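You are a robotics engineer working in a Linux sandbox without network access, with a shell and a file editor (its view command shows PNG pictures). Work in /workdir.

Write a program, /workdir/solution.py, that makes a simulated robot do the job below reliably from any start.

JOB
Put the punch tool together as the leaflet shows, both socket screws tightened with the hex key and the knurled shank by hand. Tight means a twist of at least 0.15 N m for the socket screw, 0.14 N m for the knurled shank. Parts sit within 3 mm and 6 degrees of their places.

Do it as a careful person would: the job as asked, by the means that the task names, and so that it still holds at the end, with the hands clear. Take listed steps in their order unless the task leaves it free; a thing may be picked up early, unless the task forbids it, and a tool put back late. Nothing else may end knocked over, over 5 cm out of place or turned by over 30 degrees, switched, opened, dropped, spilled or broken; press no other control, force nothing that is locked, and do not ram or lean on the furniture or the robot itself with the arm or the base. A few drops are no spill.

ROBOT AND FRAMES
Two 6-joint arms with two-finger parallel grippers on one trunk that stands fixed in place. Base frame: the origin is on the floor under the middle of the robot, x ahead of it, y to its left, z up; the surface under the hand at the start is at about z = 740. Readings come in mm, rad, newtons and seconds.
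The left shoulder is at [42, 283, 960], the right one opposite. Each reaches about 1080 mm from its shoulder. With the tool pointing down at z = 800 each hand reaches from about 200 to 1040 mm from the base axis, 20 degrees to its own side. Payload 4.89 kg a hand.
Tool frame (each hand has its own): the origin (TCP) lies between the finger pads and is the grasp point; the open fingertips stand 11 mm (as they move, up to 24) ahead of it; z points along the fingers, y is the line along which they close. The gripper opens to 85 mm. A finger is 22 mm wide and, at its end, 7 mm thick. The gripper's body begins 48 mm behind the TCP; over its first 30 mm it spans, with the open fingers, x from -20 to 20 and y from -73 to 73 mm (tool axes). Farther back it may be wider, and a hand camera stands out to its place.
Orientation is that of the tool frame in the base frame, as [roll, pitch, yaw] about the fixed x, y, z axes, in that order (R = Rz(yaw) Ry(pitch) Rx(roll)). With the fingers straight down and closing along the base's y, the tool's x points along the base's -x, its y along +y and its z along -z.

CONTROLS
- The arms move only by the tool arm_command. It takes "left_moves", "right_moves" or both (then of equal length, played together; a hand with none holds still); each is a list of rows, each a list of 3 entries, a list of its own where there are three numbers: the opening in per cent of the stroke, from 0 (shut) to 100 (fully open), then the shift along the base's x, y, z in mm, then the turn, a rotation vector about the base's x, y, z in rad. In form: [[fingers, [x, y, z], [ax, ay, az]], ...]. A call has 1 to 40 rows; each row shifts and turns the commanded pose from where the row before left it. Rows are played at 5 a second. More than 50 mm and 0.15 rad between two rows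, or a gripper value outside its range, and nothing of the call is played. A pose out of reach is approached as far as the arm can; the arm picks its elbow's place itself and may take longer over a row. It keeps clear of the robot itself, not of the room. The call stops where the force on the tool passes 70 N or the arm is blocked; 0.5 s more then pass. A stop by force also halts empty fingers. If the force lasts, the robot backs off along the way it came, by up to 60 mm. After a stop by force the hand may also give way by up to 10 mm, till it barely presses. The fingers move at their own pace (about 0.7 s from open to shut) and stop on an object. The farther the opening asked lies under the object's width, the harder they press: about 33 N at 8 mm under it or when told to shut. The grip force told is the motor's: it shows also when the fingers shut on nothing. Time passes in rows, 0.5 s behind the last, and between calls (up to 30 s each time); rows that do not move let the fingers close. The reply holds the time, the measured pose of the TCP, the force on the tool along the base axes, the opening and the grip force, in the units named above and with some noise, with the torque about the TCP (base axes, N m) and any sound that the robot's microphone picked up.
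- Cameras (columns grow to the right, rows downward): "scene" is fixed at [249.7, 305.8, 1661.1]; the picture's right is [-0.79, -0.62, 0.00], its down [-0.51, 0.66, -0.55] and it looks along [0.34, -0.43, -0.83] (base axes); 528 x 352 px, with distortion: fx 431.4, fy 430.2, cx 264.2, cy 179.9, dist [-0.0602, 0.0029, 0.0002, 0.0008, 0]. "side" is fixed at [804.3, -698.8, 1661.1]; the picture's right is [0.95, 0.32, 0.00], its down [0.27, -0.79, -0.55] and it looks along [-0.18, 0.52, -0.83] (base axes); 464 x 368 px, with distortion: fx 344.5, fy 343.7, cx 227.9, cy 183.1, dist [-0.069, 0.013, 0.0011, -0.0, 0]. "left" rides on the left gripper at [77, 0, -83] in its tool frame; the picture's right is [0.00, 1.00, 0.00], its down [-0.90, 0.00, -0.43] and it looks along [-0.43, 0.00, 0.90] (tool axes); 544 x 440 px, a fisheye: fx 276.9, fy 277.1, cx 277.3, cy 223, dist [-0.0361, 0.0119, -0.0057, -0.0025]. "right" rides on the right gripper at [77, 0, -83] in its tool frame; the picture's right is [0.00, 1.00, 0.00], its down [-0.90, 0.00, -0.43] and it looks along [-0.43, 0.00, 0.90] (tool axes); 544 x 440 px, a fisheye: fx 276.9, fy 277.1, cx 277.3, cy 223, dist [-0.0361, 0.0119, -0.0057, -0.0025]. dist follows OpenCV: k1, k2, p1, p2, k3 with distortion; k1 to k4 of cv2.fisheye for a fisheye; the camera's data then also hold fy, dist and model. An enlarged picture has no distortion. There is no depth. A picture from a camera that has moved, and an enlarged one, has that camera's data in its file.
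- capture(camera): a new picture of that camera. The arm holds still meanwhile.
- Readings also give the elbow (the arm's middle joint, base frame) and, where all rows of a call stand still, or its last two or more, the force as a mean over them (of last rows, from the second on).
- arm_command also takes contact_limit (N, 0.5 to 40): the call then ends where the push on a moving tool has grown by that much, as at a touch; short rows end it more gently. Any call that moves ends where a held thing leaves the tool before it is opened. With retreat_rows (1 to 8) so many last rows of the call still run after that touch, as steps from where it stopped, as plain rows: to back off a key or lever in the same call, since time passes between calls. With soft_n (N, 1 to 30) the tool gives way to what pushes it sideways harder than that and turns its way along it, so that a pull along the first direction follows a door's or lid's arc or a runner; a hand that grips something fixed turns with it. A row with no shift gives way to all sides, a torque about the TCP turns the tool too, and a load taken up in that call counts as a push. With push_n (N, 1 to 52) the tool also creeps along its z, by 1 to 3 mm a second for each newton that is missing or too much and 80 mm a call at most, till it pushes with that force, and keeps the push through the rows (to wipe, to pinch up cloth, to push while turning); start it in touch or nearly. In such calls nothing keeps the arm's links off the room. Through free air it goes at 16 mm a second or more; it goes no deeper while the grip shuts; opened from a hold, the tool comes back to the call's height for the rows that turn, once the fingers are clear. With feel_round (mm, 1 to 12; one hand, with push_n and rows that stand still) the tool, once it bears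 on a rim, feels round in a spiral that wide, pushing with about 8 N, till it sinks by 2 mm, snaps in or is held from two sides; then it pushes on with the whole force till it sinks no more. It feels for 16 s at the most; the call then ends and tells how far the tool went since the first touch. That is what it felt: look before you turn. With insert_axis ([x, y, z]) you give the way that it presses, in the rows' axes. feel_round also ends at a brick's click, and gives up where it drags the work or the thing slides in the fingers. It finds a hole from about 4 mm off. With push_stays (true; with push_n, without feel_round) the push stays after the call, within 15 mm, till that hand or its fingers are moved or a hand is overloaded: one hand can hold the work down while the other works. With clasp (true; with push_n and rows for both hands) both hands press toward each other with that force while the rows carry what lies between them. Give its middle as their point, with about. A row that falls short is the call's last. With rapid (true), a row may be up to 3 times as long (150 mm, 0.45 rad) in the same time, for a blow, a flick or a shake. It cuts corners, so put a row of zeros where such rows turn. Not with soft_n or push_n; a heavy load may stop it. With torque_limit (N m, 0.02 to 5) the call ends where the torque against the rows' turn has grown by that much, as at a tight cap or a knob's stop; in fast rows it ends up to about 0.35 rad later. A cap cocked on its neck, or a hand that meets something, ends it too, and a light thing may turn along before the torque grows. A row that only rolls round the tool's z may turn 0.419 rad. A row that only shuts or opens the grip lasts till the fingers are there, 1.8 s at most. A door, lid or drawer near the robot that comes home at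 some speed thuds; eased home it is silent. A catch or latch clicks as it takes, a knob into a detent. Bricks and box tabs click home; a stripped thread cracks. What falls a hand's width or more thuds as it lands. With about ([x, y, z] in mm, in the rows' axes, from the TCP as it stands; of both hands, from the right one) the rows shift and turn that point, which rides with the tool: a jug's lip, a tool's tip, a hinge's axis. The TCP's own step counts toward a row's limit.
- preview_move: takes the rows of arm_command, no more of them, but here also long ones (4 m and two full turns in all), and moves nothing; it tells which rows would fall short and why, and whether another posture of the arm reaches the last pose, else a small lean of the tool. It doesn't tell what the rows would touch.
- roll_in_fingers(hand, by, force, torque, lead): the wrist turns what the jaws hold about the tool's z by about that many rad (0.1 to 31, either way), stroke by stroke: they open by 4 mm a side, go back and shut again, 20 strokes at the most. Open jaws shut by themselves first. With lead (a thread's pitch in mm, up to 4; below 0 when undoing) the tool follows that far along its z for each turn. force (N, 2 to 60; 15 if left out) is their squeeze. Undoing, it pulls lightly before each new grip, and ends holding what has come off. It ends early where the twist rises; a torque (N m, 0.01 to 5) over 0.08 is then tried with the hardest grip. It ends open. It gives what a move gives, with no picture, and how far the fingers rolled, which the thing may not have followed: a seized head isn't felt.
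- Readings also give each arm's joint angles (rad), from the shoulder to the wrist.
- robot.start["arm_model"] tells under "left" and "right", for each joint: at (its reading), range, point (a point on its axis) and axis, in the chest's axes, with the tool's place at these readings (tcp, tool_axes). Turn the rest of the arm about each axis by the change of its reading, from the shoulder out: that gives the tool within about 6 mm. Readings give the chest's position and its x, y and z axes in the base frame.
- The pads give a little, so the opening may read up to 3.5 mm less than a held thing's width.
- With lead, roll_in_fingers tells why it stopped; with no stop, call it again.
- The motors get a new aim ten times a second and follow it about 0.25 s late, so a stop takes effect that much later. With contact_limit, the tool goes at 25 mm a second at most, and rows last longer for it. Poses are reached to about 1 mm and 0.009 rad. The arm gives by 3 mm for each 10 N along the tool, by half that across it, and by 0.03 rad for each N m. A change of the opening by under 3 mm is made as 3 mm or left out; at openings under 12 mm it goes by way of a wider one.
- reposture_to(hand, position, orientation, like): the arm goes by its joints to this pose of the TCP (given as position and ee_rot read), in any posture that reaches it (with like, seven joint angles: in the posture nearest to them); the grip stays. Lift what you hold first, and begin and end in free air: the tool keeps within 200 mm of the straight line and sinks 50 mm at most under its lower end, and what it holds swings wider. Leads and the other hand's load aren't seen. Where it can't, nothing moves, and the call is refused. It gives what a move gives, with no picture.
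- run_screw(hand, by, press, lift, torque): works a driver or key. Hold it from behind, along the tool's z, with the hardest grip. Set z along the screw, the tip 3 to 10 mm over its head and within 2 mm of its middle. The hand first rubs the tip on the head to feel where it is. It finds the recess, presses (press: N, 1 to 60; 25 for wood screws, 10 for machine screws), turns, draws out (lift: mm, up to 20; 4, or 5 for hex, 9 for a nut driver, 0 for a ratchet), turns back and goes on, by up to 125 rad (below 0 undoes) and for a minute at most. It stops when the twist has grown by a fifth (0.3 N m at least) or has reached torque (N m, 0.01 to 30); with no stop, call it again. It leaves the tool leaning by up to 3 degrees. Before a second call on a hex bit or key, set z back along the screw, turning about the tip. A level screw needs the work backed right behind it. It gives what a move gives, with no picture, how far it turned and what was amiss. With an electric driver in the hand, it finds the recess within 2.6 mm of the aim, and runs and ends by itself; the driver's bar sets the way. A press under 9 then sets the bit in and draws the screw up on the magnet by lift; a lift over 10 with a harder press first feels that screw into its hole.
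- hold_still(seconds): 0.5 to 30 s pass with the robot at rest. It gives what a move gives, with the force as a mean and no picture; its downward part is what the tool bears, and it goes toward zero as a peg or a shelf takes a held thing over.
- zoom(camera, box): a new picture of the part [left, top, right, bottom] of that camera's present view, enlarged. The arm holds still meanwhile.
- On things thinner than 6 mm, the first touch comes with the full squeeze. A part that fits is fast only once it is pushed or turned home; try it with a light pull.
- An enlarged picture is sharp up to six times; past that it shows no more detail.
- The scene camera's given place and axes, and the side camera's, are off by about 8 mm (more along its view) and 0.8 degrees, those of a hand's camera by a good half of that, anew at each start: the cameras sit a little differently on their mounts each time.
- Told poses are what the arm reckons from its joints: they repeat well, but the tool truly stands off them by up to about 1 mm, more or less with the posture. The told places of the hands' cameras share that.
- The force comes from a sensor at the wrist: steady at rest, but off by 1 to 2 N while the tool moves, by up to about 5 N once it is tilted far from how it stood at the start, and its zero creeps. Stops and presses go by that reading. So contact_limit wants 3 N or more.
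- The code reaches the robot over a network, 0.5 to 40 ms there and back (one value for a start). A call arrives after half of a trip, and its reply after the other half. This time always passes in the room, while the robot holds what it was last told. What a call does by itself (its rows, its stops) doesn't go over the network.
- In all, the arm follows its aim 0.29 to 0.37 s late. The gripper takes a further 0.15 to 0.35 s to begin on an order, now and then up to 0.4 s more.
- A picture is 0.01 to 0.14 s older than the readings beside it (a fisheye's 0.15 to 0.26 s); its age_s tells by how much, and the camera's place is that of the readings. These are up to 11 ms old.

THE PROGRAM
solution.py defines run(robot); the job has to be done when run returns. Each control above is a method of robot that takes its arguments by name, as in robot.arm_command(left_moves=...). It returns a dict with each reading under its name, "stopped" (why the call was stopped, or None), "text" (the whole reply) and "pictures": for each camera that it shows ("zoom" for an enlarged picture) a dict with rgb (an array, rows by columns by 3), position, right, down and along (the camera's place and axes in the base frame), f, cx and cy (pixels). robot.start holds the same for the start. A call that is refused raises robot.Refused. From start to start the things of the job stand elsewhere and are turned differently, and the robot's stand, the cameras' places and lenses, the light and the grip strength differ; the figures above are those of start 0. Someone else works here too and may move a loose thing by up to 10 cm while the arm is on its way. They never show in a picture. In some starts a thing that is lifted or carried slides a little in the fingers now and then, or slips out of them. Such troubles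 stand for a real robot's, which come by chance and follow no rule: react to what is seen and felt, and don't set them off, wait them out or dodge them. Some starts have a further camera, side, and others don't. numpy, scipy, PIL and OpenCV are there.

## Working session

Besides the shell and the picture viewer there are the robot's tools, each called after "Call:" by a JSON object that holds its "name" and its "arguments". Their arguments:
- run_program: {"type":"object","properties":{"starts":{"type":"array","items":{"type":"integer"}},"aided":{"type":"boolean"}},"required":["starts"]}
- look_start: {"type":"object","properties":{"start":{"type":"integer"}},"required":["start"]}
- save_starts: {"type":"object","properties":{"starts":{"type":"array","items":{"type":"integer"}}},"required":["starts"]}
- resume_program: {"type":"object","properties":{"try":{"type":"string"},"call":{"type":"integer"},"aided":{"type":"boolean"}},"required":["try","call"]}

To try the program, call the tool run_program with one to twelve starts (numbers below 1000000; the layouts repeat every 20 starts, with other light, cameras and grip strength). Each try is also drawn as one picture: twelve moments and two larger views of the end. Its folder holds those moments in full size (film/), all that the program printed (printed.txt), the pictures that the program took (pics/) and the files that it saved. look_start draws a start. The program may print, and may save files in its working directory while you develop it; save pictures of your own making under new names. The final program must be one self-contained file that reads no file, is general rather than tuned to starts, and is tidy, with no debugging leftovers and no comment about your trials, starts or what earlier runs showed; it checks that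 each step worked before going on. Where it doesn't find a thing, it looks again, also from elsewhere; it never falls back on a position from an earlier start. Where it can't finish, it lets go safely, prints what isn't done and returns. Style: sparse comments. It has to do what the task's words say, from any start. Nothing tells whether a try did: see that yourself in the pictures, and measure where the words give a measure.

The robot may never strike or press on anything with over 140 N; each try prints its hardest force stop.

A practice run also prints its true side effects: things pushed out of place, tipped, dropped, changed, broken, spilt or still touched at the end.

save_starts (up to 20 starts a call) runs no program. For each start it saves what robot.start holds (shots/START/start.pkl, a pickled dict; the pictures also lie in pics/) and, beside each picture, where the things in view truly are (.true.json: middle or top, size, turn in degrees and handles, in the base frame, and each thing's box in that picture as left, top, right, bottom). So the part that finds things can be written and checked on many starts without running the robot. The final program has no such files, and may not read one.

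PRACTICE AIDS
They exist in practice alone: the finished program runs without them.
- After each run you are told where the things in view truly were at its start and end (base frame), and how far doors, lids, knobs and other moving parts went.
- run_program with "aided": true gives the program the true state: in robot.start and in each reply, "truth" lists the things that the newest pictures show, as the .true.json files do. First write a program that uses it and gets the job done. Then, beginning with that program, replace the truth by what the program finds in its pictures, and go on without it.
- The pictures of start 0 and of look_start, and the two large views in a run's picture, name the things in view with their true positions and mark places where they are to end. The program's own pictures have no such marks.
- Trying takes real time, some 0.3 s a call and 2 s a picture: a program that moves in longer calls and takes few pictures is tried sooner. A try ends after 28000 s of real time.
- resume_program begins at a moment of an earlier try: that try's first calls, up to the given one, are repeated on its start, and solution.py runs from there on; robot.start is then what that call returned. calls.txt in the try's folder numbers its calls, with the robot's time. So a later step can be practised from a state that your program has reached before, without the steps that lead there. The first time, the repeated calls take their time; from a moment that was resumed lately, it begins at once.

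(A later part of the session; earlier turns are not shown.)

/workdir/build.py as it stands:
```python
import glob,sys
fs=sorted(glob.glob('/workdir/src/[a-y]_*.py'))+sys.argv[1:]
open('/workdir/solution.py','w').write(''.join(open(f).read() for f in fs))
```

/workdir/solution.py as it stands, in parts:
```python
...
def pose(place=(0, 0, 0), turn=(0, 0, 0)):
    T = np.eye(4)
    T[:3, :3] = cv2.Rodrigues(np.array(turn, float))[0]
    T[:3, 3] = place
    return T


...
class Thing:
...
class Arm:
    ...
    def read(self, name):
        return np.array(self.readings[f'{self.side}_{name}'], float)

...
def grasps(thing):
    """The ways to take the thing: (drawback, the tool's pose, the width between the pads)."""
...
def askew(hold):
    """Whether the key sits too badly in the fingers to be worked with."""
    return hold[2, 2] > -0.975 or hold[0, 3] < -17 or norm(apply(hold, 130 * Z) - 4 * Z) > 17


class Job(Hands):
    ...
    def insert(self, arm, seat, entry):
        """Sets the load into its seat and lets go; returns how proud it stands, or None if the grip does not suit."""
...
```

```bash
cd /workdir && cat src/h_job.py src/z_debug.py
```

```text
# ---------------------------------------------------------------- the job

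TIGHT = 0.3
SOCKET_DEPTH = 5.0
SEATED_HEAD = 55.0


def spiral(turn):
    """Offsets for tries that go ever farther round an aim."""
    return 0.6 * np.sqrt(max(turn, 0)) * heading(2.4 * turn)


def askew(hold):
    """Whether the key sits too badly in the fingers to be worked with."""
    return hold[2, 2] > -0.975 or hold[0, 3] < -17 or norm(apply(hold, KEY_HANDLE) - 4 * Z) > 17


class Job(Hands):
    """Puts the parts together."""

    def __init__(self, robot):
        super().__init__(robot)
        self.patience = 16

    def register(self, views, point, unsure):
        """Ties the views to the things about the point. The first view, from close by, has to agree with them."""
        bench = self.bench
        marks = [t for t in bench.things(*unsure, *bench.loose) if t.gap(point[None], 120) < 120]
        scores = [anchor(view, marks, point, unsure, reach) for view, reach in zip(views, (3.5, 6))]
        if scores[0] < 0.2 and bench.fixed[BASE] in marks:
            raise Shifted('the base is not where it was')

    def gauge(self, arm, mouth, screws=()):
        """Measures from both hands how the load sits in the fingers, and where the screws are that it is to meet."""
        load, things = arm.load, self.bench.things()
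        ball = (load.middle, 0.55 * load.shape.size[1]) if load.shape in PLATES else (apply(load.at, 15 * Z), 48)
        views = [hand.picture(*ball) for hand in (arm, self.other(arm))]
        views[1].screens += views[0].screens
        self.register(views, mouth, [load, *screws])
        fits, (roll, enough) = [], (0.04, 0.62) if load.shape is KEY else (0.015, 0.33)
        for wide in (1, 2.5):
            spread = [2 * wide, 1.2, 2 * wide, roll * wide, 0.04 * wide, 0.015]
            fits.append(search(*load, views, spread, things, arm.tool @ pose(10 * Z), 0.15))
            at, score = max(fits, key=lambda fit: fit[1])
            if score > enough:
                break
        if score < 0.22:
            raise Trouble(f'the {load.shape.name} does not show in the fingers')
        if load.shape is KEY:
            handle = Thing(Shape('handle', KEY.solids[1:]), at)
            at, _ = search(BLADE, at, views, [0.2, 0.2, 0.7, 0.005, 0.005, 0.01], [handle, *things], arm.tool, 0.1)
        arm.held.at = inv(arm.tool) @ at
        for screw in screws:
            others = [arm.load, *self.bench.things(screw)]
            at, score = search(*screw, views, [0.8, 0.8, 1, 0.003, 0.003, 0.01], others, slack=0.1)
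            if score > 0.3:
                screw.at[:2, 3] = at[:2, 3]

    def hover(self, arm, target, height, screws=()):
        """Brings the load this high over the target and measures it there; returns the tool's pose at the target."""
        for _ in range(5):
            self.gauge(arm, target[:3, 3], screws)
            tool = target @ inv(arm.held.at) if arm.held.shape in PLATES else plumb(arm.tool, arm.held, target[:3, 3])
            if arm.is_at(raised(tool, height)):
                return tool
            arm.move(raised(tool, height), step=10, rest=2)
        raise Trouble(f'the {arm.held.shape.name} cannot be lined up')

    @staticmethod
    def lower(arm, home, short, entry):
        """Lowers the tool until it is so far short of its home height; returns how far above that it stays."""
        zero, tight, straight = arm.force, arm.held.shape in PRESS_FITS, arm.held.at[2, 2] < -0.95

        def left():
            return arm.place[2] - home - short

        for limit in (4, 8):
            if left() > 0.8:
                arm.shift(-Z * (left() + 1.5), step=4, contact_limit=limit)
        # In a slanted grip, a push on the rim would only tip the load.
        if left() > 0.8 and (tight or straight or left() + short < entry - 1):
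            for force in (8, 14, 16):
                if left() > 0.8:
                    arm.bear(force, zero)
            if left() > max(0.8, 3.2 - short) and straight and not tight:
                arm.grope()
            arm.ease(zero)
        return left() + short

    def insert(self, arm, seat, entry):
        """Sets the load into its seat and lets go; returns how proud it stands, or None if the grip does not suit."""
        shape, hold = arm.held
        turns = TURNS if shape.round else (0,) if shape is STRIPPER else (0, PI)
        most = max(0, entry - 6)
        tool = self.plan_placing(arm, [seat @ pose(turn=Z * turn) for turn in turns if hold[2, 2] < -0.5], most)
        if tool is None:
            return None
        mouth = raised(tool @ hold, entry)
        self.travel(arm, raised(tool, entry + 12))
        self.watch(self.other(arm), apply(seat, 40 * Z) if shape is KEY else self.bench.work)
        for attempt in range(12):
            tool = raised(self.hover(arm, mouth, 12), -entry)
            fits = self.shortfall(arm, tool, most)
            if not fits:
                return None
            arm.move(pose(spiral(attempt - 1)) @ raised(tool, entry + 3), step=10, rest=2)
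            proud = self.lower(arm, tool[2, 3], fits[0], entry)
            if proud < entry - (1.3 if attempt and shape in PRESS_FITS else 2.5):
                self.release(arm)
                return proud
            arm.shift(12 * Z, step=6, rest=2)
        raise Trouble(f'the {shape.name} does not go in')

    def check_base(self, arm, thing):
        """Makes sure, with the hand over this part, that the base has not been moved."""
        point = np.r_[thing.middle[:2], TABLE + BASE.size[2]]
        self.register([arm.picture(point, 80)], point, [thing])

    def feel(self, arm, thing, height, along=0.0):
        """Touches the thing's top with the fingertips; returns the tool's height there if the thing were home."""
        shape = thing.shape
        opening = 19 if shape in (SPRING, BUSH) else 0
        top = apply(thing.at, (15 * (shape is STRIPPER), along, shape.size[2] + fingertip(opening)))
        tools = {turn: downward(top, turn) for turn in TURNS[2::3]}
        found = self.best(arm, [(self.bench.room(raised(tool, 2), opening, thing) - 0.2 * abs(turn), tool)
                                for turn, tool in tools.items()])
        if found is None:
            raise Trouble(f'the {shape.name} cannot be reached in its seat')
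        self.travel(arm, raised(found[0], height + 8), opening)
        self.check_base(arm, thing)
        arm.move(raised(found[0], -5), step=4, contact_limit=5)
        return top[2]

    def press(self, arm, thing, proud):
        """Presses the thing down until it is home; returns how proud it stands."""
        light = thing.shape in (SCREW, PUNCH, SHANK)
        places = (0, 50, -50, 0, 50, -50, 0) if thing.shape is BAR else [0] * (1 if light else 5)
        for attempt, along in enumerate(places):
            home = self.feel(arm, thing, max(proud, 0) + 5 * bool(attempt), along)
            zero = arm.force
            for force in (12, 18) if light else (20, 30, 38, 45, 52, 52, 52):
                if arm.place[2] - home > 0.8:
                    arm.bear(force, zero)
            if arm.place[2] - home > 1.2 and not light:
                arm.rock(60)
            proud = arm.place[2] - home
            arm.shift(Z * (12 + GIVE * (arm.force - zero)[2]), step=10)
            if proud < 1.2 and along == 0:
                break
        return proud

    def fell_into(self, arm, thing, entry):
        """Whether a part that slipped out has fallen into its seat."""
        if norm((self.clue - thing.middle)[:2]) > 40:
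            return False
        views, others = self.close_views(arm, thing), self.bench.things()
        heights = np.arange(0, entry, 5) if thing.shape in PRESS_FITS else [0]
        spread = [0.4, 0.4, 2, 0.02, 0.02, 0.01]
        return any(refine(thing.shape, raised(thing.at, up), views, spread, 3, others)[1] > 0.36 for up in heights)

    def take(self, shape):
        """The arm that holds such a part, which is fetched if need be."""
        return next((arm for arm in self.arms if arm.held), None) or self.fetch(shape)

    def put_away(self, arm):
        """Puts the key back into its stand, and then returns True, or else the load down on the bench."""
        if arm.held.shape is KEY and self.insert(arm, self.bench.key_home, STAND.size[2] - HOLE_FLOOR) is not None:
            self.bench.loose.append(Thing(KEY, self.bench.key_home))
            return True
        self.set_down(arm)
        return False

    def recover(self, mishap):
        """Finds the base again if that is the trouble, else frees both hands."""
        self.patience -= 1
        if self.patience < 0:
            raise Stuck(mishap)
        print(f'Trying again: {mishap}.')
        if isinstance(mishap, Shifted):
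            self.follow_base()
            return
        for arm in self.arms:
            if arm.held:
                self.put_away(arm)
            elif arm.asked == 0:
                self.clue = arm.place
                arm.grip(arm.gripped + 10)
                arm.shift(40 * Z, step=10, rest=10)

    def persist(self, attempt, times, failure):
        """Repeats the attempt, telling it of the mishap just before, until it returns True."""
        mishap = None
        for _ in range(times):
            try:
                if mishap:
                    self.recover(mishap)
                if attempt(mishap):
                    return
                mishap = None
            except Trouble as trouble:
                mishap = trouble
        raise Stuck(failure)

    def settle(self, arm, thing, proud):
        """Brings a part that has entered its seat home; False if it has to be fetched anew."""
        if thing not in self.bench.fitted:
            self.bench.fitted.append(thing)
        if abs(proud) > 1.2 or thing.shape in PRESS_FITS:
            proud = self.press(arm, thing, proud)
        if abs(proud) < 2.8:
            return True
        self.bench.fitted.remove(thing)
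        self.clue = thing.middle
        if proud > 0:
            self.bench.loose.append(Thing(thing.shape, raised(thing.at, proud)))
        return False

    def fit(self, thing, entry):
        """Fetches a part and puts it in this place."""
        def attempt(mishap):
            arm = self.arm_for(thing.middle)
            if thing in self.bench.fitted or isinstance(mishap, Dropped) and self.fell_into(arm, thing, entry):
                return self.settle(arm, thing, entry)
            arm = self.take(thing.shape)
            proud = self.insert(arm, thing.at, entry)
            if proud is None:
                self.set_down(arm)
                return False
            return self.settle(arm, thing, proud)

        self.persist(attempt, 10, f'the {thing.shape.name} does not sit in its place')

    @staticmethod
    def straighten(arm):
        """With the key's tip caught in a socket, tips the hand until the key sits in it as when it was taken."""
        key = arm.load.at
        ideal = frame(arm.place, -Z, arm.tool[:3, 0]) @ KEY_GRIP
        arm.move(turned_about(apply(key, KEY_HANDLE), turn_between(arm.tool, ideal)) @ arm.aim, turn=0.04)
        arm.held.at = inv(arm.tool) @ key

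    def stroke(self, arm, screw):
        """Sets the key into the screw and turns it as far as the wrist goes; True once the screw is tight."""
        head = apply(screw.at, Z * SCREW.size[2])
        seated = self.bench.base[2, 3] + SEATED_HEAD
        middle = arm.neutral(head)
        way = [plumb(pose(turn=Z * turn) @ middle, arm.held, head + 10 * Z) for turn in (0, 2.85)]
        if norm(arm.load.at[:2, 3] - head[:2]) > 20:
            self.travel(arm, way[0])
            self.watch(self.other(arm), self.bench.work)
        arm.move(*way, turn=0.28, rapid=True, rest=3)
        self.hover(arm, pose(head), 10, [screw])
        head = apply(screw.at, Z * SCREW.size[2])
        arm.move(plumb(arm.tool, arm.held, head + 1.5 * Z + spiral(self.misses)), step=5, rest=2)
        zero, tip = arm.twist, (arm.load.at[:3, 3] - arm.place).tolist()
        stopped = arm.play(arm.turning(-0.14, 40), push_n=4, torque_limit=TIGHT, about=tip)
        for _ in range(8 if stopped else 0):
            if arm.twist - zero < TIGHT:
                arm.play(arm.turning(-0.015, 2) + arm.still(2), push_n=6, about=tip)
        end, twist = arm.load.at[:3, 3], arm.twist - zero
        if stopped:
            arm.play(arm.turning(0.06, 1), about=tip)
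        self.misses += 1
        if 3.5 < head[2] - end[2] < 9 and norm((end - head)[:2]) < 3.5:
            self.misses = 0
            screw.at = raised(screw.at, max(end[2] + SOCKET_DEPTH, seated) - head[2])
            if not stopped:
                self.straighten(arm)
        arm.shift(Z * (head[2] + 8 - end[2]), step=5)
        return twist > 0.8 * TIGHT and end[2] < seated - 1.5

    def tighten(self, screws):
        """Tightens the screws with the hex key, and puts it back."""
        loose = list(screws)

        def attempt(_):
            arm = self.take(KEY)
            if not loose or self.misses > 3 or askew(arm.held.at):
                return self.put_away(arm) and not loose
            if self.stroke(arm, loose[0]):
                loose.pop(0)
            return False

        if STAND not in self.bench.fixed:
            raise Stuck('the hex key was not found in its stand')
        self.persist(attempt, 60, 'the socket screws do not get tight')

    def screw_on(self, shank):
        """Turns the shank down its stud with the fingers."""
        arm = min(self.arms, key=lambda arm: norm(arm.place - shank.middle))
        width, tips, _ = GRIPS[SHANK]
        seated = shank.at[2, 3] - SHANK_THREAD

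        def attempt(_):
            tool = downward(apply(shank.at, Z * (tips + fingertip(width))))
            self.travel(arm, raised(tool, 30), width + 12)
            self.check_base(arm, shank)
            arm.move(tool, step=5, contact_limit=5)
            tight = any(arm.roll(TIGHT, SHANK_PITCH) for _ in range(3))
            self.release(arm)
            shank.at[2, 3] = seated
            home = self.feel(arm, shank, SHANK_THREAD)
            shank.at[2, 3] += arm.place[2] - home
            arm.shift(30 * Z, step=10)
            return tight and abs(shank.at[2, 3] - seated) < 2.5

        self.persist(attempt, 4, 'the knurled shank does not get tight')

    def finish(self):
        """Lets go of whatever is held and takes the hands away."""
        for action, arm in itertools.product((self.put_away, self.set_down, self.park), self.arms):
            try:
                if arm.held or action == self.park:
                    action(arm)
            except Trouble as trouble:
                print(f'While clearing away: {trouble}.')


def run(robot):
    job, done = Job(robot), 0
    try:
        job.look_around()
        for thing, (shape, _, entry) in zip(job.bench.seats, STEPS):
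            job.fit(thing, entry)
            screws = [t for t in job.bench.fitted if t.shape is SCREW]
            if shape is SCREW and len(screws) == KIT.count(SCREW):
                job.tighten(screws)
            if shape is SHANK:
                job.screw_on(thing)
            done += 1
        print('The punch tool is put together.')
    except (Trouble, Stuck) as trouble:
        print(f'Stopped: {trouble}. Not done: {", ".join(shape.name for shape, _, _ in STEPS[done:])}.')
    job.finish()


# ---- debug wrappers (not part of the final file)
import os,pickle,time,traceback
cv2.setNumThreads(1)
np.set_printoptions(precision=1,suppress=True,linewidth=200)
LOG=open('log.txt','w');_G={'t':0,'n':0,'pic':0}
def log(*a): print('%4d #%d'%(_G['t'],_G['n']),*a,file=LOG,flush=True)
def show(T): return '%s z%s'%(T[:3,3].round(1),np.array2string(T[:3,2],precision=3))
def _fmt(v):
    if isinstance(v,Thing): return f'<{v.shape.name} {show(v.at)}>'
    if isinstance(v,Shape): return v.name
    if isinstance(v,Arm): return v.side
    if isinstance(v,View): return 'v'
    if isinstance(v,np.ndarray): return show(v) if v.shape==(4,4) else str(v.round(1)) if v.size<8 else 'arr'
    if isinstance(v,(float,np.floating)): return '%.2f'%v
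    if isinstance(v,(list,tuple)): return '('+', '.join(map(_fmt,v[:4]))+')'
    return str(v)[:100]
def _wrap(cls,name,pre=False):
    f=getattr(cls,name)
    def g(self,*a,**k):
        if pre: log('>'+name,*map(_fmt,a))
        try: r=f(self,*a,**k)
        except Trouble as e:
            log('!'+name,e);raise
        log(name,*([] if pre else map(_fmt,a)),'=',_fmt(r));return r
    setattr(cls,name,g)
for _n in ('calibrate','plan_grasp','plan_setting_down','plan_handing_over','insert','press','fell_into','stroke','pick'): _wrap(Job,_n)
for _n in ('fit','look_again','set_down','recover','tighten','screw_on','park','drag','follow_base','hand_over'): _wrap(Job,_n,True)
_lower=Job.lower
def lower(arm,home,short,entry):
    r=_lower(arm,home,short,entry);log('lower',arm.side,show(arm.tool),'%.2f = %.2f'%(short,r));return r
Job.lower=staticmethod(lower)
def _overlay(tag,views,things):
    ims=[]
    if not views: return
    for v in views:
        im=(255*(v.rgb[:,:,::-1]/255.)**.7).astype(np.uint8)
        for sh,T in things:
            for u in v.trace(sh,T,())[1]: im[int(u[1]+.5),int(u[0]+.5)]=(0,255,0)
        ims.append(cv2.resize(im,(544,544)) if im.shape[:2]!=(544,544) else im)
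    cv2.imwrite('o%04d_%s.jpg'%(_G['n'],tag.replace(' ','_')),np.hstack(ims),[cv2.IMWRITE_JPEG_QUALITY,92])
_call=Arm.call
def call(self,control,**k):
    _G['n']+=1;rows=k.get(self.side+'_moves')
    try: return _call(self,control,**k)
    finally:
        _G['t']=self.readings['time_s'];st=self.readings.get('stopped') or ''
        if control not in ('zoom','capture'):
            log('    .',self.side[0],control[:4],len(rows or ()),{a:b for a,b in k.items() if a in ('push_n','contact_limit','feel_round')} or '',self.place,'F',self.force,'Tz %.2f'%self.read('ft_torque')[2],'op',self.opening,'q%.1f'%self.read('joint angles')[6],st[:110])
            for l in self.readings['text'].split('\n'):
                if l and not l.startswith(('left_','right_','chest','time_s','left joints','right joints','stops so far','Played','played')) and not (st and st[:20] in l) and 'mean' not in l: log('    TEXT',l[:300])
Arm.call=call
_search=search
def search(shape,start,views,*a,**k):
    r=_search(shape,start,views,*a,**k);_G['last']=(views,shape,r[0])
    if views and views[0].fisheye is None and not _G.get('quiet'): log('   search',shape.name,len(views),'d',r[0][:3,3]-start[:3,3],'a %.3f s %.2f'%(angle_between(r[0][:3,2],start[:3,2]),r[1]))
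    return r
_anchor=anchor
def anchor(view,things,point,*a):
    c=view.centre.copy();s=_anchor(view,things,point,*a);log('   anchor',(view.centre-c)/view.scale(point),'%.2f'%s);return s
_gauge=Job.gauge
_register=Job.register
def register(self,views,*a):
    _G['views']=views;_register(self,views,*a)
Job.register=register
def gauge(self,arm,mouth,*a):
    try: _gauge(self,arm,mouth,*a);log('gauge',_fmt(arm.held))
    finally:
        if arm.held: _overlay('gauge '+arm.held.shape.name,_G['views'],[arm.load]+[t for t in self.bench.things() if t.gap(mouth[None])<12])
Job.gauge=gauge
_examine=Bench.examine
def examine(self,thing,views):
    s=_examine(self,thing,views);_G['ex'].append((thing.at,s));return s
Bench.examine=examine
_identify=Bench.identify
def identify(self,thing,views):
    _G['ex']=[];_G['quiet']=1;was=_fmt(thing);r=_identify(self,thing,views);_G['quiet']=0
    log('   guess',was,r,*['%.2f'%s for _,s in _G['ex']])
    log('examine',_fmt(thing),'%.2f'%[s for T,s in _G['ex'] if T is thing.at][0]);_overlay('exam '+thing.shape.name,views,[thing]);return r
Bench.identify=identify
_small=Bench.spot_small
def spot_small(self,views,within):
    old=list(self.loose);_small(self,views,within)
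    log('spotted',*[_fmt(t) for t in self.loose if t not in old and (len(old)>4 or t.at[2,2]<.9)],'missing',[s.name for s in self.missing()])
    pickle.dump({'fixed':[(t.shape.name,t.at) for t in self.fixed.values()],'loose':[(t.shape.name,t.at) for t in self.loose],'fitted':[(t.shape.name,t.at) for t in self.fitted],'top':self.top,
                 'cal':{a.side:vars(a.calibration) for a in _G['job'].arms}},open('bench%04d.pkl'%_G['n'],'wb'))
Bench.spot_small=spot_small
_init=Job.__init__
def init(self,robot): _init(self,robot);_G['job']=self
Job.__init__=init
_finish=Job.finish
def finish(self):
    _finish(self)
    if not self.bench.fitted: return
    p=apply(self.bench.base,65*Z);vs=[]
    for a in self.arms: self.watch(a,p);vs.append(a.picture(p,115))
    out=[]
    for t in self.bench.fitted:
        if t.shape is SHANK:
            T,s=refine(*t,vs,[.5,.5,3,.02,.02,.01],4,self.bench.things(t));out.append('shank %s %.2f knurl %.0f/%.0f'%(show(inv(self.bench.base)@T),s,credit(SHANK,T,vs),credit(SHANK,both_ways(Thing(SHANK,T))[1].at,vs)))
    log('FINAL',*out,'base',self.bench.base[:3,3],'cpu %.0f'%time.process_time());_overlay('final',vs,[])
Job.finish=finish
_run=run
def run(robot):
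    try: _run(robot)
    except Exception:
        log('CRASH',traceback.format_exc());raise
```

```bash
cd /workdir && python3 build.py src/z_debug.py && python3 -c "import ast;ast.parse(open('solution.py').read())" && mkdir -p /tmp/x && cd /tmp/x && python3 -c "
import sys; sys.path.insert(0,'/workdir')
import solution as s
import numpy as np
k=s.Thing(s.KEY,s.pose((600,0,754)))
for g in s.grasps(k): print(g[0],g[1].round(2),g[2]); h=np.linalg.inv(g[1])@k.at; print(h.round(2), s.askew(h))
" && cd /workdir && cat src/e_bench.py
```

```text
0 [[ -1.    0.    0.1 597. ]
 [  0.    1.    0.    0. ]
 [ -0.1   0.   -1.  884.1]
 [  0.    0.    0.    1. ]] 18
[[ -1.    0.   -0.1   7.4]
 [  0.    1.    0.    0. ]
 [  0.1   0.   -1.  129.9]
 [  0.    0.    0.    1. ]] False
0 [[  1.   -0.   -0.1 603. ]
 [ -0.   -1.    0.   -0. ]
 [ -0.1   0.   -1.  884.1]
 [  0.    0.    0.    1. ]] 18
[[  1.   -0.   -0.1   7.4]
 [ -0.   -1.    0.    0. ]
 [ -0.1   0.   -1.  129.9]
 [  0.    0.    0.    1. ]] False


# ---------------------------------------------------------------- the bench

def credit(shape, at, views):
    """A weight that tells which way round a part is: the head plate's stud is faint, the shank's knurl looks rough."""
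    if shape is not SHANK:
        return 0.89 if shape is HEAD and at[2, 2] < -0.8 else 1.0
    total = 0.0
    for view in views:
        facing = bearing(apply(inv(at), view.eye))
        arc = [13.5 * heading(facing + turn) + 28 * Z for turn in steps(-0.9, 0.9, 0.04)]
        total += abs(np.diff(sample(view.rgb, view.project(apply(at, arc))).sum(-1, dtype=float), 2)).mean()
    return total


def both_ways(thing):
    """The thing, and the same the other way round if that is hard to tell from it."""
    shape, at = thing
    if shape in (SCREW, PUNCH, BUSH, SHANK):
        return [thing, Thing(shape, at @ turned_about(shape.middle, PI * X))]
    if shape in (STRIPPER, HEAD):
        return [thing, Thing(shape, at @ turned_about(shape.solids[0].at[:3, 3], PI * (Y if shape is HEAD else Z)))]
    return [thing]


class Bench:
    """What is known about the things on the bench."""
    CELL, CORNER, CELLS = 10, np.array([0, -1000]), (130, 200)

    def __init__(self):
        self.fixed, self.loose, self.fitted = {}, [], []
        self.phantoms, self.forgotten = [], []
        self.seats = [Thing(shape, None) for shape, _, _ in STEPS]
        self.top, self.key_turn = rectangle((240, -800), (1040, 660)), 0.0

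    @property
    def base(self):
        return self.fixed[BASE].at

    @property
    def work(self):
        return apply(self.base, 50 * Z)

    @property
    def key_home(self):
        return pose(apply(self.fixed[STAND].at, Z * HOLE_FLOOR), Z * self.key_turn)

    def place_base(self, at):
        self.fixed[BASE] = Thing(BASE, on_table(at))
        for seat, (_, place, _) in zip(self.seats, STEPS):
            height = place[2] if seat.at is None else seat.at[2, 3] - TABLE
            seat.at = self.base @ pose((*place[:2], height))

    def things(self, *without):
        return [t for t in [*self.fixed.values(), *self.fitted, *self.loose] if t not in without]

    def forget(self, thing):
        """Marks a loose part as missing; the arms still keep over its place."""
        self.loose.remove(thing)
        self.forgotten.append(thing)

    def missing(self):
        known = [t.shape for t in self.loose + self.fitted]
        return [shape for shape in dict.fromkeys(KIT) if known.count(shape) < KIT.count(shape)]

    def first_choice(self, shape):
        """Of the loose parts of this shape one that is in the way on the base, else the easiest to take."""
        def merit(thing):
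            on_base = (abs(apply(inv(self.base), thing.middle)) < BASE.high)[:2].all()
            return 500 * on_base + 100 * thing.at[2, 2] + self.gap(thing.skin, thing)

        return max((t for t in self.loose if t.shape is shape), key=merit, default=None)

    def match(self, thing, views, leaning=False):
        """Fits a roughly placed thing to the whole views that show it best; returns its score."""
        others = self.things(thing) if thing.shape is not BASE else []
        nearest = sorted(views, key=lambda v: norm(v.eye - thing.middle))[:7]
        shown = {v: v.shows(thing.dots, others).mean() for v in nearest}
        views = sorted(shown, key=lambda v: -shown[v] * v.scale(thing.middle))[:4]
        if leaning or thing.lying:
            spread = [7, 7, 7, 0.2, 0.2, 0.08] if leaning else [2.5, 2.5, 4, 0.15, 0.15, 0.01]
            thing.at, score = search(*thing, views, spread, others, thing.axes, 0.6)
        elif thing.shape.round:
            thing.at, score = refine(*thing, views, [2, 2, 1, 0.03, 0.03, 0.01], 2.5, others, slack=0.6)
        else:
            thing.at, score = refine(*thing, views, [3, 3, 0.3, 0.002, 0.002, 0.05], 4, others, slack=0.6)
        return score * min(1.0, 0.3 + shown[views[0]])

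    def locate(self, survey, shape, within, span=1.0, turn=0.0):
        """The best (score, thing) of a fixture."""
        found = survey.find(shape, pose(Z * TABLE, Z * turn), within, 2, span)
        return max(((rough * self.match(thing, survey.views), thing) for rough, thing in found), key=lambda f: f[0])

    def furnish(self, views):
        """Finds the fixtures and the parts."""
        survey = Survey(views, 3)
        self.top = survey.top(self.top)
        sheet = Thing(SHEET, survey.find(MARGIN, pose(Z * TABLE), self.top, span=1.0)[0][1].at)
        if self.match(sheet, views) > 0.35:
            self.fixed[LEAFLET] = Thing(LEAFLET, sheet.at)
        score, rack = self.locate(survey, RACK, self.top)
        if score > 0.12:
            self.fixed[RACK] = rack
        self.spot_large(survey, self.top)
        for shape, carried in ((STAND, [KEY]), (TRESTLE, [BAR, HEAD])):
            places = [t.at[:3, 3] for t in self.loose if t.shape in carried and t.at[2, 3] > TABLE + 8]
            if places and shape not in self.fixed:
                within = rectangle(np.mean(places, 0) - 12, np.mean(places, 0) + 12)
                self.fixed[shape] = self.locate(survey, shape, within, 0.3)[1]
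        self.key_turn = next((bearing(t.at[:3, 0]) for t in self.loose if t.shape is KEY), self.key_turn)
        self.spot_small(views, self.top)

    def admit(self, guesses, least):
        """Takes the best guesses for missing parts that are not in each other's way."""
        for score, thing in sorted(guesses, key=lambda g: -g[0]):
            score *= 0.6 ** sum(p.shape is thing.shape and norm(p.middle - thing.middle) < 6 for p in self.phantoms)
            if score > least and thing.shape in self.missing() and not self.clashes(thing):
                self.loose.append(thing)

    def clashes(self, thing):
        return any(t.gap(thing.skin, hollow=not t.shape.round) < -3.5 or norm(t.middle - thing.middle) < 9
                   for t in self.things() if (t.shape, thing.shape) != (STAND, KEY))

    def guesses(self, survey, shape, rest, within, count=3):
        found = survey.find(shape, rest, within, count, PI if shape in (BAR, HEAD) and rest[2, 2] > 0.9 else 2 * PI)
        if shape is STRIPPER or shape is PUNCH and Thing(shape, rest).lying:
            found += [(rough, both_ways(thing)[1]) for rough, thing in found[:2]]
        return [(rough * self.match(thing, survey.views), thing) for rough, thing in found
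                if rough > 0.4 and norm(thing.middle[:2]) < 1010 and self.gap(thing.middle[None]) > 0]

    def leaning(self, survey, shape, within):
        """Guesses for a large part that rests on other things."""
        for floor, way in itertools.product((TABLE + 5, TABLE + 25), {KEY: [1], STRIPPER: [0, 2]}.get(shape, [0])):
            for _, thing in survey.find(shape, resting(shape, floor)[way], within, 2):
                self.match(thing, survey.views, leaning=True)
                yield self.match(thing, survey.views, leaning=True), thing

    def spot_large(self, survey, within):
        guesses, heights = [], {KEY: HOLE_FLOOR, BAR: TRESTLE.size[2], HEAD: TRESTLE.size[2], STRIPPER: 0}
        usual = [(shape, pose(Z * (TABLE + height))) for shape, height in heights.items()]
        fallen = [(shape, rest) for shape in heights for rest in resting(shape)[shape in (KEY, STRIPPER):]]
        for rests, least in ((usual, 0.5), (fallen, 0.3)):
            for shape, rest in rests:
                if shape in self.missing():
                    guesses += self.guesses(survey, shape, rest, within, 2)
            self.admit(guesses, least)
        self.admit([g for shape in self.missing() if not shape.round for g in self.leaning(survey, shape, within)], 0.4)

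    def in_rack(self, views):
        """Guesses for the parts that may stand in the rack's holes."""
        for shape, socket in itertools.product(self.missing(), RACK.holes if RACK in self.fixed else ()):
            if shape.round and 0 < socket.radius - shape.solids[0].radius < 2:
                thing = Thing(shape, self.fixed[RACK].at @ pose((*socket.at[:2, 3], HOLE_FLOOR)))
                yield 1.5 * self.match(thing, views) - 0.22, thing

    def spot_small(self, views, within):
        """Looks in the rack, on the bench's top, on the wooden fixtures, and last on the plates."""
        guesses = list(self.in_rack(views))
        self.admit(guesses, 0.29)

        def look(floors, ways, count, under=None):
            shapes = [shape for shape in self.missing() if shape.round]
            if shapes:
                survey = Survey(views, 2, [t for t in self.things(under) if t.shape.colour or not under])
                for (floor, outline), shape, way in itertools.product(floors, shapes, ways):
                    found = self.guesses(survey, shape, resting(shape, floor)[way], outline, count)
                    doubt = 0.6 if under and under.shape.colour == shape.colour else 1
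                    guesses.extend((doubt * score, thing) for score, thing in found)

        for way in range(3):
            look([(TABLE, within)], [way], 4)
            self.admit(guesses, 0.42)
        flat = [t for t in self.things() if not t.shape.round and t.shape not in (LEAFLET, KEY)]
        for wooden in (True, False):
            for under in (t for t in flat if wooden == (t.shape.colour is None)):
                faces = [apply(under.at, skin) for skin in under.shape.skins]
                floors = [(face[:, 2].max(), cv2.convexHull(np.float32(face[:, :2]))) for face in faces]
                look([f for f in floors if cv2.intersectConvexConvex(f[1], within)[0] > 0], [0, 1], 2, under)
            self.admit(guesses, 0.19)

    def spot(self, views, within):
        self.spot_large(Survey(views, 3), within)
        self.spot_small(views, within)

    def examine(self, thing, views):
        """Fits a loose part to close views; returns its score."""
        shape = thing.shape
        spread = [2, 2, 5, 0.12, 0.12, 0.01] if thing.lying else [2, 2, 1, 0.03, 0.03, 0.03]
        spread = [2, 2, 2, 0.02, 0.03, 0.02] if shape in PLATES else spread
        fits = [search(*way, views, spread, self.things(), thing.axes) for way in both_ways(thing)]
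        thing.at, score = max(fits, key=lambda fit: fit[1] * credit(shape, fit[0], views))
        return score

    def rivals(self, thing, views):
        """What else the views may show: the same part resting in another way, or one that looks like it."""
        shape, fits = thing.shape, []
        ground = pose(thing.middle * (X + Y), Z * (bearing(thing.at[:3, 1 + (shape is KEY)]) + PI / 2))
        spread = [7, 7, 1, 0.01, 0.01, 0.3] if shape.round else [10, 7, 7, 0.08, 0.15, 0.06]
        for rest in resting(shape, max(TABLE, thing.skin[:, 2].min()))[:2 if shape.round else None]:
            for turn in (0, PI) if not shape.round else steps(0, PI, PI / 4) if rest[2, 2] < 0.8 else (0,):
                start = ground @ pose(turn=Z * turn) @ rest
                fits.append(search(shape, start, views, spread, self.things(), raised(ground, thing.middle[2])))
        rivals = [Thing(shape, at) for at, _ in sorted(fits, key=lambda fit: -fit[1])[:2]]
        return rivals + [Thing(alike, thing.axes @ pose(-alike.middle)) for alike in LOOKALIKES.get(shape, ())]

    def place_stand(self, key, views):
        """Fits the stand about the key that stands in it."""
        if not key.lying and abs(key.at[2, 3] - TABLE - HOLE_FLOOR) < 6:
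            start = on_table(frame(apply(key.at, 21 * Z), Z, self.fixed[STAND].at[:3, 0]))
            self.fixed[STAND] = Thing(STAND, search(STAND, start, views, [1.2, 1.2, 0.3, 0.002, 0.002, 0.1], [key])[0])

    def identify(self, thing, views):
        """Whether the thing is what it was taken for. If not, it is renamed or forgotten."""
        self.forget(thing)
        guess = Thing(*thing)
        score = self.examine(thing, views)
        for rival in self.rivals(guess, views) if views and score < 0.5 else ():
            better = self.examine(rival, views)
            if better > max(score + 0.04, 0.38) and not self.clashes(rival):
                score, (thing.shape, thing.at) = better, rival
        renamed = thing.shape is not guess.shape
        if renamed or score < 0.38:
            self.phantoms.append(guess)
        if renamed:
            self.loose = [t for t in self.loose if t.shape is not thing.shape]
        if score < (0.42 if self.clashes(thing) else 0.3) or thing.shape not in self.missing():
            return False
        self.loose.append(thing)
        if thing.shape is KEY:
            self.place_stand(thing, views)
        return not renamed

    def cell(self, points):
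        return tuple(np.clip((points[:, :2] - self.CORNER) / self.CELL, 0, np.array(self.CELLS) - 1).astype(int).T)

    def relief(self):
        """The height of the things over each cell."""
        heights = np.full(self.CELLS, TABLE)
        for skin in (thing.skin for thing in self.things() + self.forgotten):
            np.maximum.at(heights, self.cell(skin), skin[:, 2])
        return heights

    def level(self, points, poses, strays=()):
        """The tool's least height at which these points of it clear everything, even strays that stand elsewhere."""
        floor = max([TABLE + PUNCH.size[2]] + [t.skin[:, 2].max() for t in strays])
        heights = np.maximum(cv2.dilate(self.relief(), np.ones((5, 5))), floor) + 15
        return max(T[2, 3] + (heights[self.cell(p)] - p[:, 2]).max() for T in poses for p in [apply(T, points)])

    def gap(self, points, *without, most=30.0):
        """How near the points come to the things, or to the walls behind the bench."""
        walls = (self.top.max((0, 1)) + [40, 70] - points[:, :2]).min()
        return min([walls, most] + [t.gap(points, most) for t in self.things(*without)])

    def room(self, tool, opening, *without):
        """From 0 to 2, how much room the gripper has there; below 0 where it has too little."""
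        skins = gripper(round(opening)).skins
        fingers, body = apply(tool, np.vstack(skins[:4])), apply(tool, np.vstack(skins[4:]))
        near = (self.gap(fingers, *without, most=6) - 0.4) / 5.6
        if near < 0 or fingers[:, 2].min() < TABLE - 1:
            return -1.0
        far = (min(self.gap(np.vstack([body, body[::3] + 50 * Z]), *without), body[:, 2].min() - TABLE) - 4) / 26
        return np.sqrt(near) + np.sqrt(far) if far > 0 else -1.0

    def free_spots(self, near):
        """Points of the bench's top with room around them, the handiest first."""
        outline = np.int32((self.top - self.CORNER) / self.CELL)[..., ::-1].copy()
        free = cv2.fillConvexPoly(np.zeros(self.CELLS, np.uint8), outline, 1)
        room = cv2.distanceTransform(free * (self.relief() < TABLE + 1), cv2.DIST_L2, 3) * self.CELL
        spots = (np.moveaxis(np.indices(self.CELLS), 0, -1) + 0.5) * self.CELL + self.CORNER
        worth = np.minimum(room, 100) - 0.15 * norm(spots - near[:2], axis=2) - 0.3 * abs(spots[..., 0] - 500)
        for _ in range(6):
            spot = spots[np.unravel_index(worth.argmax(), self.CELLS)]
            worth[norm(spots - spot, axis=2) < 90] = -np.inf
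            yield np.r_[spot, TABLE]
```

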